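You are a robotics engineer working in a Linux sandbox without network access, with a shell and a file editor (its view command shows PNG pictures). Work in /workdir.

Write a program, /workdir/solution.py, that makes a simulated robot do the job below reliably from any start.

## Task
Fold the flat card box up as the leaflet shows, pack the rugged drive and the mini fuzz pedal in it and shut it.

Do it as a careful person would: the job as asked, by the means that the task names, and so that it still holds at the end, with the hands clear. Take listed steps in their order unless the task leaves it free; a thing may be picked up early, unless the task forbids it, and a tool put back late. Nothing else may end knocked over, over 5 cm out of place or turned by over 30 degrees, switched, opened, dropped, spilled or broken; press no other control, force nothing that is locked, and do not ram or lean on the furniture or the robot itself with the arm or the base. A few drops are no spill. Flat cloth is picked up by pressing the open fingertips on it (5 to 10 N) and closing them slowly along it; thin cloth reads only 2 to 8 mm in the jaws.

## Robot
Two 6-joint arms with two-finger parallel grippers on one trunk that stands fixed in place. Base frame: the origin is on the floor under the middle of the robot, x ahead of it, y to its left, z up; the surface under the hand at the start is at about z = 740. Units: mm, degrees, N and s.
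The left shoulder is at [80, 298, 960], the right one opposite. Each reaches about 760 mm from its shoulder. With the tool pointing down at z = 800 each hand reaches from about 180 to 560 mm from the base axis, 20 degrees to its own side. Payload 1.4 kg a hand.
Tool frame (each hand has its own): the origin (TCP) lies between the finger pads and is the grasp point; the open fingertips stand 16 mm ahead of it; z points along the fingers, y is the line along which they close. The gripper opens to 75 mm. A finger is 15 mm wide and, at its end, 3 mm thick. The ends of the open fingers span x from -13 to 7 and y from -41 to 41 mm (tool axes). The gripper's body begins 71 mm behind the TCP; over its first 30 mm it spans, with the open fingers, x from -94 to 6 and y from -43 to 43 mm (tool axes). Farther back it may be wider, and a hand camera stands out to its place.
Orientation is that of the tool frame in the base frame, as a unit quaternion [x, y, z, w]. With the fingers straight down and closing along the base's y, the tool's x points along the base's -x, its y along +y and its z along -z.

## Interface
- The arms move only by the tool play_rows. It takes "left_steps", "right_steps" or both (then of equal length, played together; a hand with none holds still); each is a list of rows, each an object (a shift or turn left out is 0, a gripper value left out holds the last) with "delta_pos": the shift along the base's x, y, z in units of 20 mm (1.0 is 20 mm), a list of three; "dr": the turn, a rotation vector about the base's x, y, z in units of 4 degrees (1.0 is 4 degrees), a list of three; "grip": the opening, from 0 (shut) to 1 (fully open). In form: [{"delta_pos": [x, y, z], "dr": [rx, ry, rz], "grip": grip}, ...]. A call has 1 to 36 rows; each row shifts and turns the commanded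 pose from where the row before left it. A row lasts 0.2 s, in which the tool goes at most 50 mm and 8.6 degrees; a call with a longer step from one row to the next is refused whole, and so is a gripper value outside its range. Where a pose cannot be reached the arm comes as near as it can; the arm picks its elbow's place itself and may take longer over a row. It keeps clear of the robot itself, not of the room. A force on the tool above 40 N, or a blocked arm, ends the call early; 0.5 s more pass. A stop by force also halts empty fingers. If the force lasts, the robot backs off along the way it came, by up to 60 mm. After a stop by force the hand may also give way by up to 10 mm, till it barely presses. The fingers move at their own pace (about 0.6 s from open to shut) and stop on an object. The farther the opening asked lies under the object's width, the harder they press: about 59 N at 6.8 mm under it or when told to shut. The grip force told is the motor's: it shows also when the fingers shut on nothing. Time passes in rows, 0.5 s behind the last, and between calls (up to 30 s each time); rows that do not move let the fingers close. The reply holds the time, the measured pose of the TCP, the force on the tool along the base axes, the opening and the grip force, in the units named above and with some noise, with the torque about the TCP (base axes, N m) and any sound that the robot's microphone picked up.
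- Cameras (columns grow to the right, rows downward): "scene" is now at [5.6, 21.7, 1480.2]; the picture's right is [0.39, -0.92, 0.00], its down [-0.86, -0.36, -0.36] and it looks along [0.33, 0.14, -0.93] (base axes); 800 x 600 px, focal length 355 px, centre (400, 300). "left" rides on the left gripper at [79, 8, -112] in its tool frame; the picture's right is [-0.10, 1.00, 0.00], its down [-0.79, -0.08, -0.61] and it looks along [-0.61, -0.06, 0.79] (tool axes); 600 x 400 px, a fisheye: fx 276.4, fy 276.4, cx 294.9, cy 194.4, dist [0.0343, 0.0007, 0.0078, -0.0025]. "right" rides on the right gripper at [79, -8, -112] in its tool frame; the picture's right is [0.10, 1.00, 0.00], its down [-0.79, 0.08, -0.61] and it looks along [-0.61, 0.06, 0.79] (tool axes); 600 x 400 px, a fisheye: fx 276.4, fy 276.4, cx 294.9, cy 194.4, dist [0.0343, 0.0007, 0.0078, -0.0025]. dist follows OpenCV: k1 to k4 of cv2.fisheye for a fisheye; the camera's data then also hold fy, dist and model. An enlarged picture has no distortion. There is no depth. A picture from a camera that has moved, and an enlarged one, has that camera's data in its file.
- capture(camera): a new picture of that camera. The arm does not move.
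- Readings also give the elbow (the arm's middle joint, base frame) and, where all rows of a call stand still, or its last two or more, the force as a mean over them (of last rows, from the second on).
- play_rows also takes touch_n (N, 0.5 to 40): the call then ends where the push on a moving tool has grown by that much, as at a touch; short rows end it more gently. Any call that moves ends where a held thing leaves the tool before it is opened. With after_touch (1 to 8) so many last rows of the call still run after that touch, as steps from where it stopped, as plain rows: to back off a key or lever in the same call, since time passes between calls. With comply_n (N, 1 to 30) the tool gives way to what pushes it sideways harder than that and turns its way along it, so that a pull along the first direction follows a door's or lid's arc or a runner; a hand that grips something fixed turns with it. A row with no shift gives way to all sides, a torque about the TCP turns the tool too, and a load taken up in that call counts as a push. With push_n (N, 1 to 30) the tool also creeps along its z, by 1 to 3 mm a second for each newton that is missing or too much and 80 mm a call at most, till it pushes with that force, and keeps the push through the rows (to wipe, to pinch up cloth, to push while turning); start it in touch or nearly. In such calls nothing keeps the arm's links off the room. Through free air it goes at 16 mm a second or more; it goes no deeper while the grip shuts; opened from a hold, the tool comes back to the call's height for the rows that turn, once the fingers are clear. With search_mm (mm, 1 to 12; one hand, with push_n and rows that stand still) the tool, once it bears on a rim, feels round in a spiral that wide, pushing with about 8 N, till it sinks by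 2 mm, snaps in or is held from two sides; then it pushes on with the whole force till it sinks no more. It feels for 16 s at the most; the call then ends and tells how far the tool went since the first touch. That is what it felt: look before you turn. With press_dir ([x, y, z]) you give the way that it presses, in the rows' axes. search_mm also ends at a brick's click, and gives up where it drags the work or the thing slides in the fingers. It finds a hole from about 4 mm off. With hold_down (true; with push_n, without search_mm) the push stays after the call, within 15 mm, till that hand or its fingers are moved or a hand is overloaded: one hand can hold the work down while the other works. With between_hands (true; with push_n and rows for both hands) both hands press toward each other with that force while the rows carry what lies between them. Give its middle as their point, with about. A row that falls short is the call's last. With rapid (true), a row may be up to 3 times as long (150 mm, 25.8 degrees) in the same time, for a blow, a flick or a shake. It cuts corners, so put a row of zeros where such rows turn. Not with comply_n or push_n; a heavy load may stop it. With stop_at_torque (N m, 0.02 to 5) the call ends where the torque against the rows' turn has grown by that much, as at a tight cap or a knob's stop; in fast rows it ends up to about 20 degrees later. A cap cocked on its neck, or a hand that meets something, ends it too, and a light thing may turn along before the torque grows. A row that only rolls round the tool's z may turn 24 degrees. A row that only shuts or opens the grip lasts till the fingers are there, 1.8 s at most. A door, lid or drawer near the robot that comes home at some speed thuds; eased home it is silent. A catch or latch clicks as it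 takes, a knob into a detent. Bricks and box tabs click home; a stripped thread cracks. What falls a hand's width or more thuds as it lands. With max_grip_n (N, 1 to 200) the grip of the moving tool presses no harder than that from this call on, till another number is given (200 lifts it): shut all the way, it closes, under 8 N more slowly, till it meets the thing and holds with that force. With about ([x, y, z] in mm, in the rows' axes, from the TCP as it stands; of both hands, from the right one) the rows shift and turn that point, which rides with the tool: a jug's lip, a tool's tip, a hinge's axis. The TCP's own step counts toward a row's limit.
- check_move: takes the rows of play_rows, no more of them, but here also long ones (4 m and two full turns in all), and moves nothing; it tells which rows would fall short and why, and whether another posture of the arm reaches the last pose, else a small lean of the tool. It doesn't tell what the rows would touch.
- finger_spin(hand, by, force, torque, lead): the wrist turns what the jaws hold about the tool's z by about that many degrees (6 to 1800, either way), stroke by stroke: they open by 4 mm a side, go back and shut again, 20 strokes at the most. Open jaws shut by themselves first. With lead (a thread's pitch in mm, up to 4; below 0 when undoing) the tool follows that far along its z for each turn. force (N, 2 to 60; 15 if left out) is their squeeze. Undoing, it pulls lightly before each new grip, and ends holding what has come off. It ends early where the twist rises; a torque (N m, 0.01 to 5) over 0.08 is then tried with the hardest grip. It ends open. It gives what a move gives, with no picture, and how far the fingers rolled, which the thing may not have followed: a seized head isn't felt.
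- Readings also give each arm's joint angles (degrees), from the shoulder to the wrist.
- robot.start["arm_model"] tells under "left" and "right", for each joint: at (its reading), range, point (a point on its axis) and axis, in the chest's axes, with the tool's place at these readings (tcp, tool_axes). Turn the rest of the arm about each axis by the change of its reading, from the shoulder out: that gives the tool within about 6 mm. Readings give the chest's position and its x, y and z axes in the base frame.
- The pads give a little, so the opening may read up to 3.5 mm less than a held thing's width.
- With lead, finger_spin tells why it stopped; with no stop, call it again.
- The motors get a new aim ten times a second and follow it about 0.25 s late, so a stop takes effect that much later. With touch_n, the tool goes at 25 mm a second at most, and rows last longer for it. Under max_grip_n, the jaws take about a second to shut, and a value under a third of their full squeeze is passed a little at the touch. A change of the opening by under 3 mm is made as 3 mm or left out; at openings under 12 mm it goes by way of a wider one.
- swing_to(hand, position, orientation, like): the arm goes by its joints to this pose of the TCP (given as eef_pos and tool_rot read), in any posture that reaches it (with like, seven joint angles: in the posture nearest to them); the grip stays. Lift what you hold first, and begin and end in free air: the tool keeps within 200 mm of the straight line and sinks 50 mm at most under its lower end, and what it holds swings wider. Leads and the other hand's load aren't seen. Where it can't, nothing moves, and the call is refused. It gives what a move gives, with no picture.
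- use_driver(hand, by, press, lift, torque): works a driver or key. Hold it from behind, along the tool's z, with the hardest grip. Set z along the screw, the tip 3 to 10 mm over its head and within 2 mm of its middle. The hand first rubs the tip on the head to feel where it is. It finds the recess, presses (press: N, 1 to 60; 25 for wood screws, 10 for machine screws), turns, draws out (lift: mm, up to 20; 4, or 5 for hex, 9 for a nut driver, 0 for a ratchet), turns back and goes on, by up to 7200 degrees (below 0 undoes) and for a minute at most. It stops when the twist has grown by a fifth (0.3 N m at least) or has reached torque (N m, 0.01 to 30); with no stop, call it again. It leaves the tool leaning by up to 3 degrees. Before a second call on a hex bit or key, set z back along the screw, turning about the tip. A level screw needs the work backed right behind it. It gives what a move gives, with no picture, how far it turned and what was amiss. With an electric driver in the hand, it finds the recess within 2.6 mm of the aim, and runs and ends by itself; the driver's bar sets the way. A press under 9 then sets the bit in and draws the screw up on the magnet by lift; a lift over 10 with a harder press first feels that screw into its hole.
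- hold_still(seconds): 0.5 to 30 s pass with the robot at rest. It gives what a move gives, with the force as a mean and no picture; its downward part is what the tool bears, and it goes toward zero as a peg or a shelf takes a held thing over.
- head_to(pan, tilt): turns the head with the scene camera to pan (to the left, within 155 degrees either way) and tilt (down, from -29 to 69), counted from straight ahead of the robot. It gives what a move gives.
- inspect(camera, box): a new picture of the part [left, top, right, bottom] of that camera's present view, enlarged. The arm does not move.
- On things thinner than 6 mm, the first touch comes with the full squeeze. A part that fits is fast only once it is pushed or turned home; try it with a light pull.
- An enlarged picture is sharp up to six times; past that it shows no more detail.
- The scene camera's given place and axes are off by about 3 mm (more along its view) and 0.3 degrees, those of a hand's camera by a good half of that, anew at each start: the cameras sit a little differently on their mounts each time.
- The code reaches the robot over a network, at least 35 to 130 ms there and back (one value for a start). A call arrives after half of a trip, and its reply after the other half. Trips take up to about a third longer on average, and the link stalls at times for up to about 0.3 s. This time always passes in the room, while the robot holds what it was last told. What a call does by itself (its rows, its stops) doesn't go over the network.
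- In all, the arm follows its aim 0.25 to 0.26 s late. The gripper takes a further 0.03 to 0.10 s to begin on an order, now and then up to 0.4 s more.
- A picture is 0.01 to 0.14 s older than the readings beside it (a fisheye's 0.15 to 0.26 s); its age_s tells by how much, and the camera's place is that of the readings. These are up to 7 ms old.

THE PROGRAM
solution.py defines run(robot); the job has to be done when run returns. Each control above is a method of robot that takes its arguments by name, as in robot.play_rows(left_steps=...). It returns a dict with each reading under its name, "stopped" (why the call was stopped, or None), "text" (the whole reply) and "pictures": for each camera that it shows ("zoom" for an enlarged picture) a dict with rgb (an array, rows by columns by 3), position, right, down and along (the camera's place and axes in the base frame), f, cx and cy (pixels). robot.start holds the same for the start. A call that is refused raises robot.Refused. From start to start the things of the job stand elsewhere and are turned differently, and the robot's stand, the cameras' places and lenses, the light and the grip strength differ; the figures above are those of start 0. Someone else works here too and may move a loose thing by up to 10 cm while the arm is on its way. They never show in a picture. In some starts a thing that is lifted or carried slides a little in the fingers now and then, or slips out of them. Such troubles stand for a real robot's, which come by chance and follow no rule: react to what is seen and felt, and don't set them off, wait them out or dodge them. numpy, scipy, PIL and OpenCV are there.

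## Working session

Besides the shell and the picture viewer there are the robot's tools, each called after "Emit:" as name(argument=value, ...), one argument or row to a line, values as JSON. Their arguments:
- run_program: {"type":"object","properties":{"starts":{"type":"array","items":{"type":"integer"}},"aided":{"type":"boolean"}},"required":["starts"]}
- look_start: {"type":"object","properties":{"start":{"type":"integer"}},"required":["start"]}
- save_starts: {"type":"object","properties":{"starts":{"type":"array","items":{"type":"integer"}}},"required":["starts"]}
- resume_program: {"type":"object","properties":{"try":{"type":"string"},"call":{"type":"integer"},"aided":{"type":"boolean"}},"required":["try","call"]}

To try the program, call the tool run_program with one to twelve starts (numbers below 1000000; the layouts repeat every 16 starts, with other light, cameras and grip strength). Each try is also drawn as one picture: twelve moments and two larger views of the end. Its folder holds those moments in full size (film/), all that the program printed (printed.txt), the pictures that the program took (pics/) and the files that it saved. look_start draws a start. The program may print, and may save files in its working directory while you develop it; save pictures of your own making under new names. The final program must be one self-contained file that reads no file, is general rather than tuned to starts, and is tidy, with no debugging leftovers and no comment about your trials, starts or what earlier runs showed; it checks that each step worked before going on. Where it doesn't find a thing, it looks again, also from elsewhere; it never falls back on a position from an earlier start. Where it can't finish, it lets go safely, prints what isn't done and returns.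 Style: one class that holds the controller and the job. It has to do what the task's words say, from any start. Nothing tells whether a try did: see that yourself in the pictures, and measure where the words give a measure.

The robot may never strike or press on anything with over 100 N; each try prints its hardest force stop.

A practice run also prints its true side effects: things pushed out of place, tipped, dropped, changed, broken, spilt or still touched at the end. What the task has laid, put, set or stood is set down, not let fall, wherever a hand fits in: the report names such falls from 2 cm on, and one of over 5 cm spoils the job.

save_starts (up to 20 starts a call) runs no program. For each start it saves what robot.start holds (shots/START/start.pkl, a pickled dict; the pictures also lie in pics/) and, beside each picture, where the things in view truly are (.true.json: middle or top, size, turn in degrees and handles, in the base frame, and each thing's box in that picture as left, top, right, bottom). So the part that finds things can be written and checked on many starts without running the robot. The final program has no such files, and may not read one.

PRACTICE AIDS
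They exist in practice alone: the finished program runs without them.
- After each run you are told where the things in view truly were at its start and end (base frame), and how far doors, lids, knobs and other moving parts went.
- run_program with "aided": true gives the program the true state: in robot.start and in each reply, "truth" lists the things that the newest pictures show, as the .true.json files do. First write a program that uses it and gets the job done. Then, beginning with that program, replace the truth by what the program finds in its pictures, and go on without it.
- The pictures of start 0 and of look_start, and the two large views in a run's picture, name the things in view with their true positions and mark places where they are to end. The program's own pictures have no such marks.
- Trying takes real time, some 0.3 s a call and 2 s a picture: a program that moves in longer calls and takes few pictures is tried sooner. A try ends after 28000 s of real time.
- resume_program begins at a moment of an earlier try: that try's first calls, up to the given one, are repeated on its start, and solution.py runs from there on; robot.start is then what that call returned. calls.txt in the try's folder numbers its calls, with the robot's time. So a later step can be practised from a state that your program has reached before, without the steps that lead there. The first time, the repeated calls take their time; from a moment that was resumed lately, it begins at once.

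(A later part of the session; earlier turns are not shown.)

View /workdir/pics/end146_0.png

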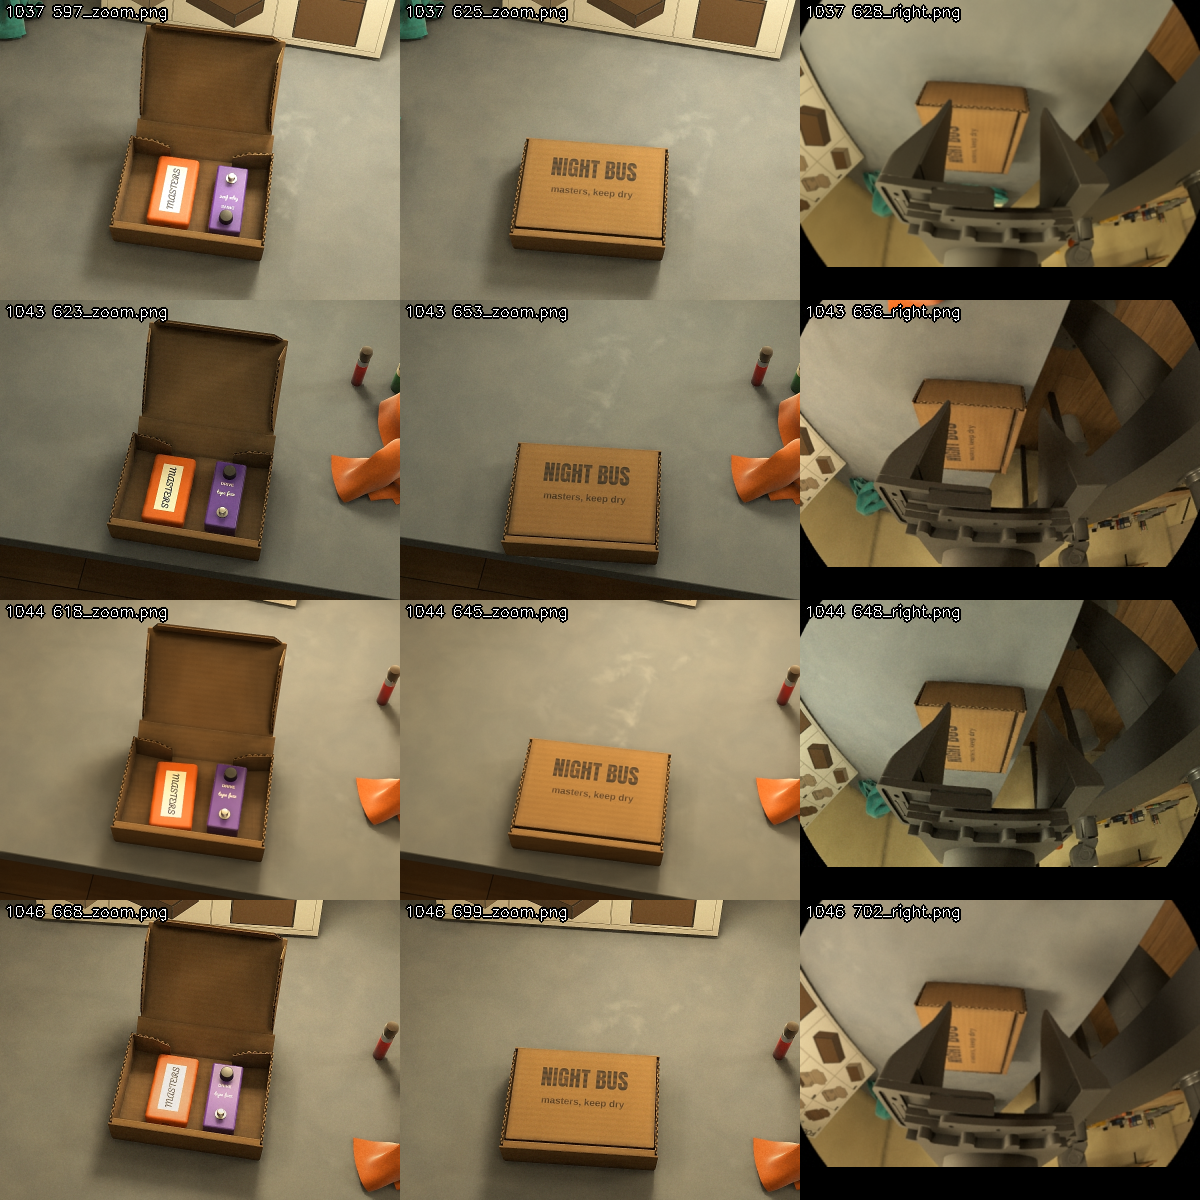

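View /workdir/pics/end146_1.png

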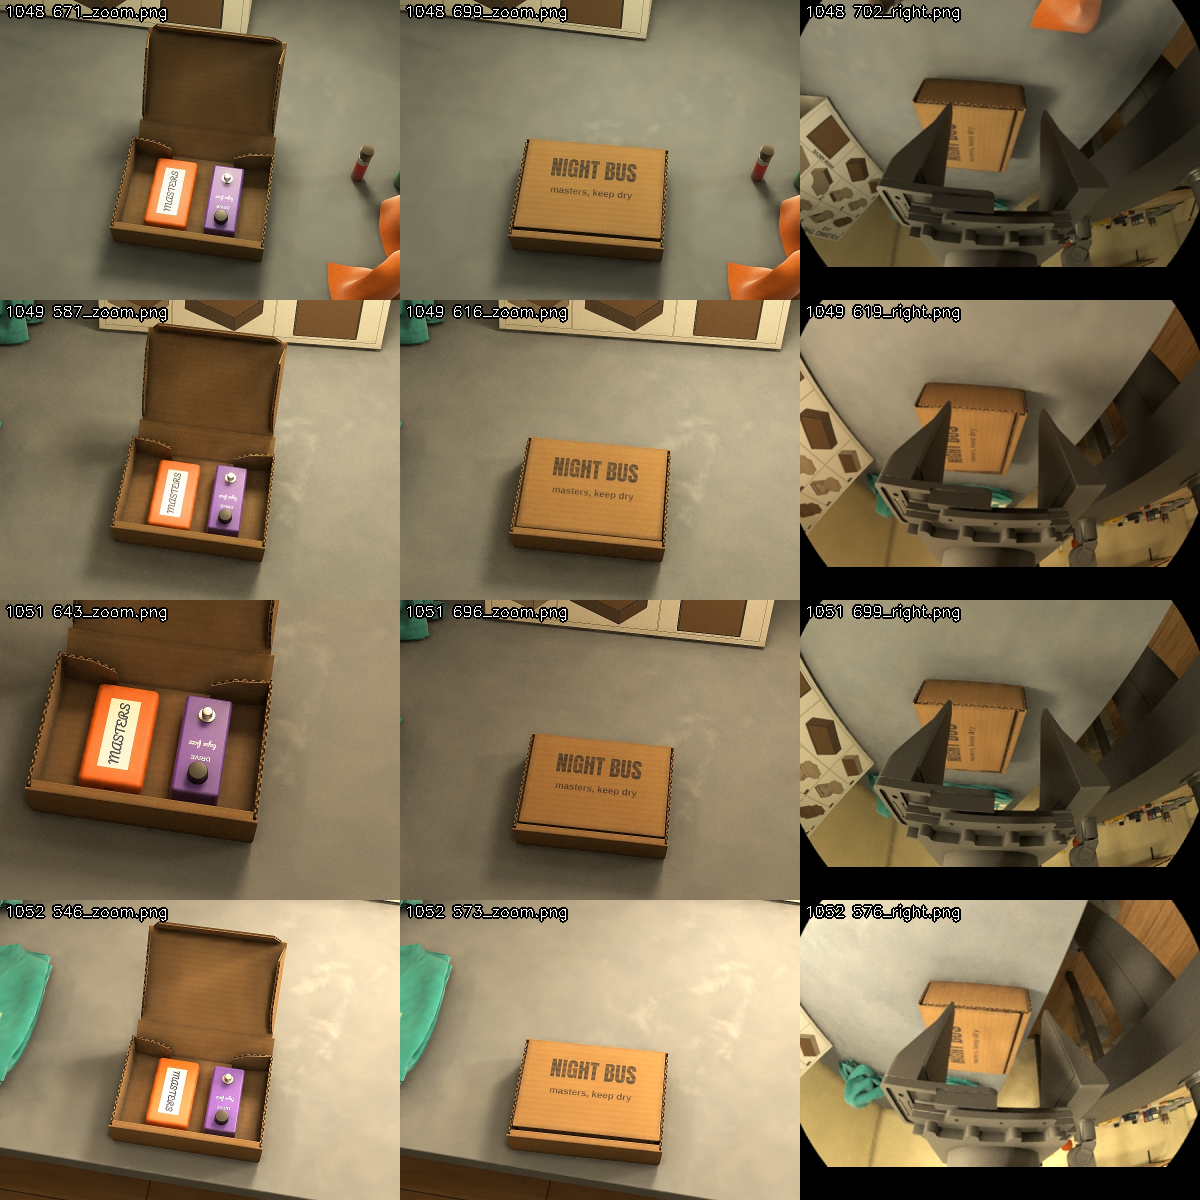

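View /workdir/pics/end146_2.png

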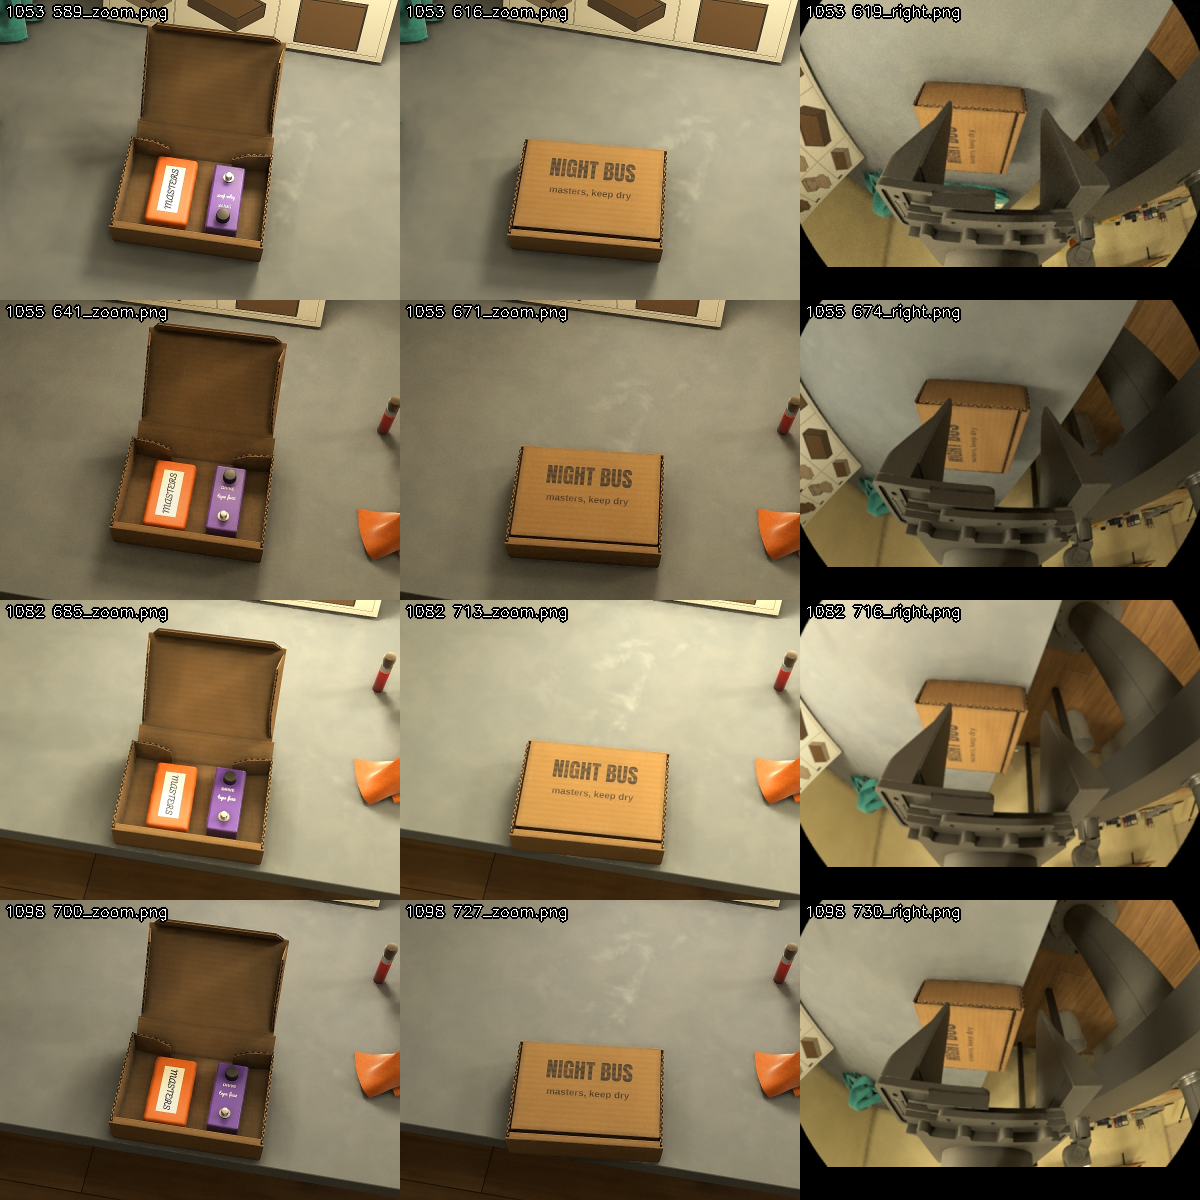

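```bash
cd /workdir && for r in runs/146_*; do cmp -s solution.py $r/solution.py && echo "$r same: $(cat $r/printed.txt | tr '\n' '|')"; done; grep -nE "open\(|imwrite|pickle|truth|np\.(load|save)|^class |^def |^import |^from |print\(" solution.py; grep -niE "#.*(start [0-9]|run [0-9]|trial|debug|todo)" solution.py; python3 -m py_compile solution.py && echo compiles
```

```text
runs/146_start1037 same: The box is folded, packed and shut.|
runs/146_start1043 same: The box is folded, packed and shut.|
runs/146_start1044 same: The box is folded, packed and shut.|
runs/146_start1046 same: The box is folded, packed and shut.|
runs/146_start1048 same: The box is folded, packed and shut.|
runs/146_start1049 same: The box is folded, packed and shut.|
runs/146_start1051 same: The box is folded, packed and shut.|
runs/146_start1052 same: The box is folded, packed and shut.|
runs/146_start1053 same: The box is folded, packed and shut.|
runs/146_start1055 same: The box is folded, packed and shut.|
runs/146_start1082 same: The box is folded, packed and shut.|
runs/146_start1098 same: The box is folded, packed and shut.|
4:import re
5:from itertools import chain, product
7:import cv2
8:import numpy as np
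9:from scipy.ndimage import gaussian_filter1d, map_coordinates
10:from scipy.optimize import least_squares
11:from scipy.spatial.transform import Rotation
43:def turn(vector):
48:def turn_of(matrix):
52:def rx(angle):
56:def ry(angle):
60:def rz(angle):
64:def cosd(angle):
68:def sind(angle):
72:def atand(y, x):
76:def wrap(angle, period=360):
80:def links(hand, q):
94:def forward(hand, q):
99:def inverse(hand, tcp, axes):
116:def jacobian(hand, q):
125:def friction(q):
133:def hand_hull(tip, axes, gap):
137:def body_gap(tip, axes, gap=0):
143:def project(camera, points):
156:def sample(image, pixels, outside=0.0):
160:def on_map(points):
165:def covered(polygons, margin=0):
173:def distances(free):
177:def both_sides(half):
181:def blank_panels():
222:def folded(name, folds, points=(0, 0, 0)):
232:def prism(outline, *heights):
236:def box_solids(folds):
240:def item_solids(name):
245:def placed(pose, points):
250:def unplaced(pose, points):
254:def cast(points, eye):
259:def outward(steps):
263:def silhouette(solids, names, eye):
285:def finger_reach(axes, way, depth):
291:def lean(tilt, toward, spin=0):
309:class BoxPacker:
619:                    print(f'withdrawing the {hand} hand: {trouble}')
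1619:                print(f'{what}: {trouble}')
1827:            print('The box is folded, packed and shut.')
1829:            print(f'Stopped, as {trouble}. Not done: {"; ".join(stages)}.')
1833:def run(robot):
compiles
```

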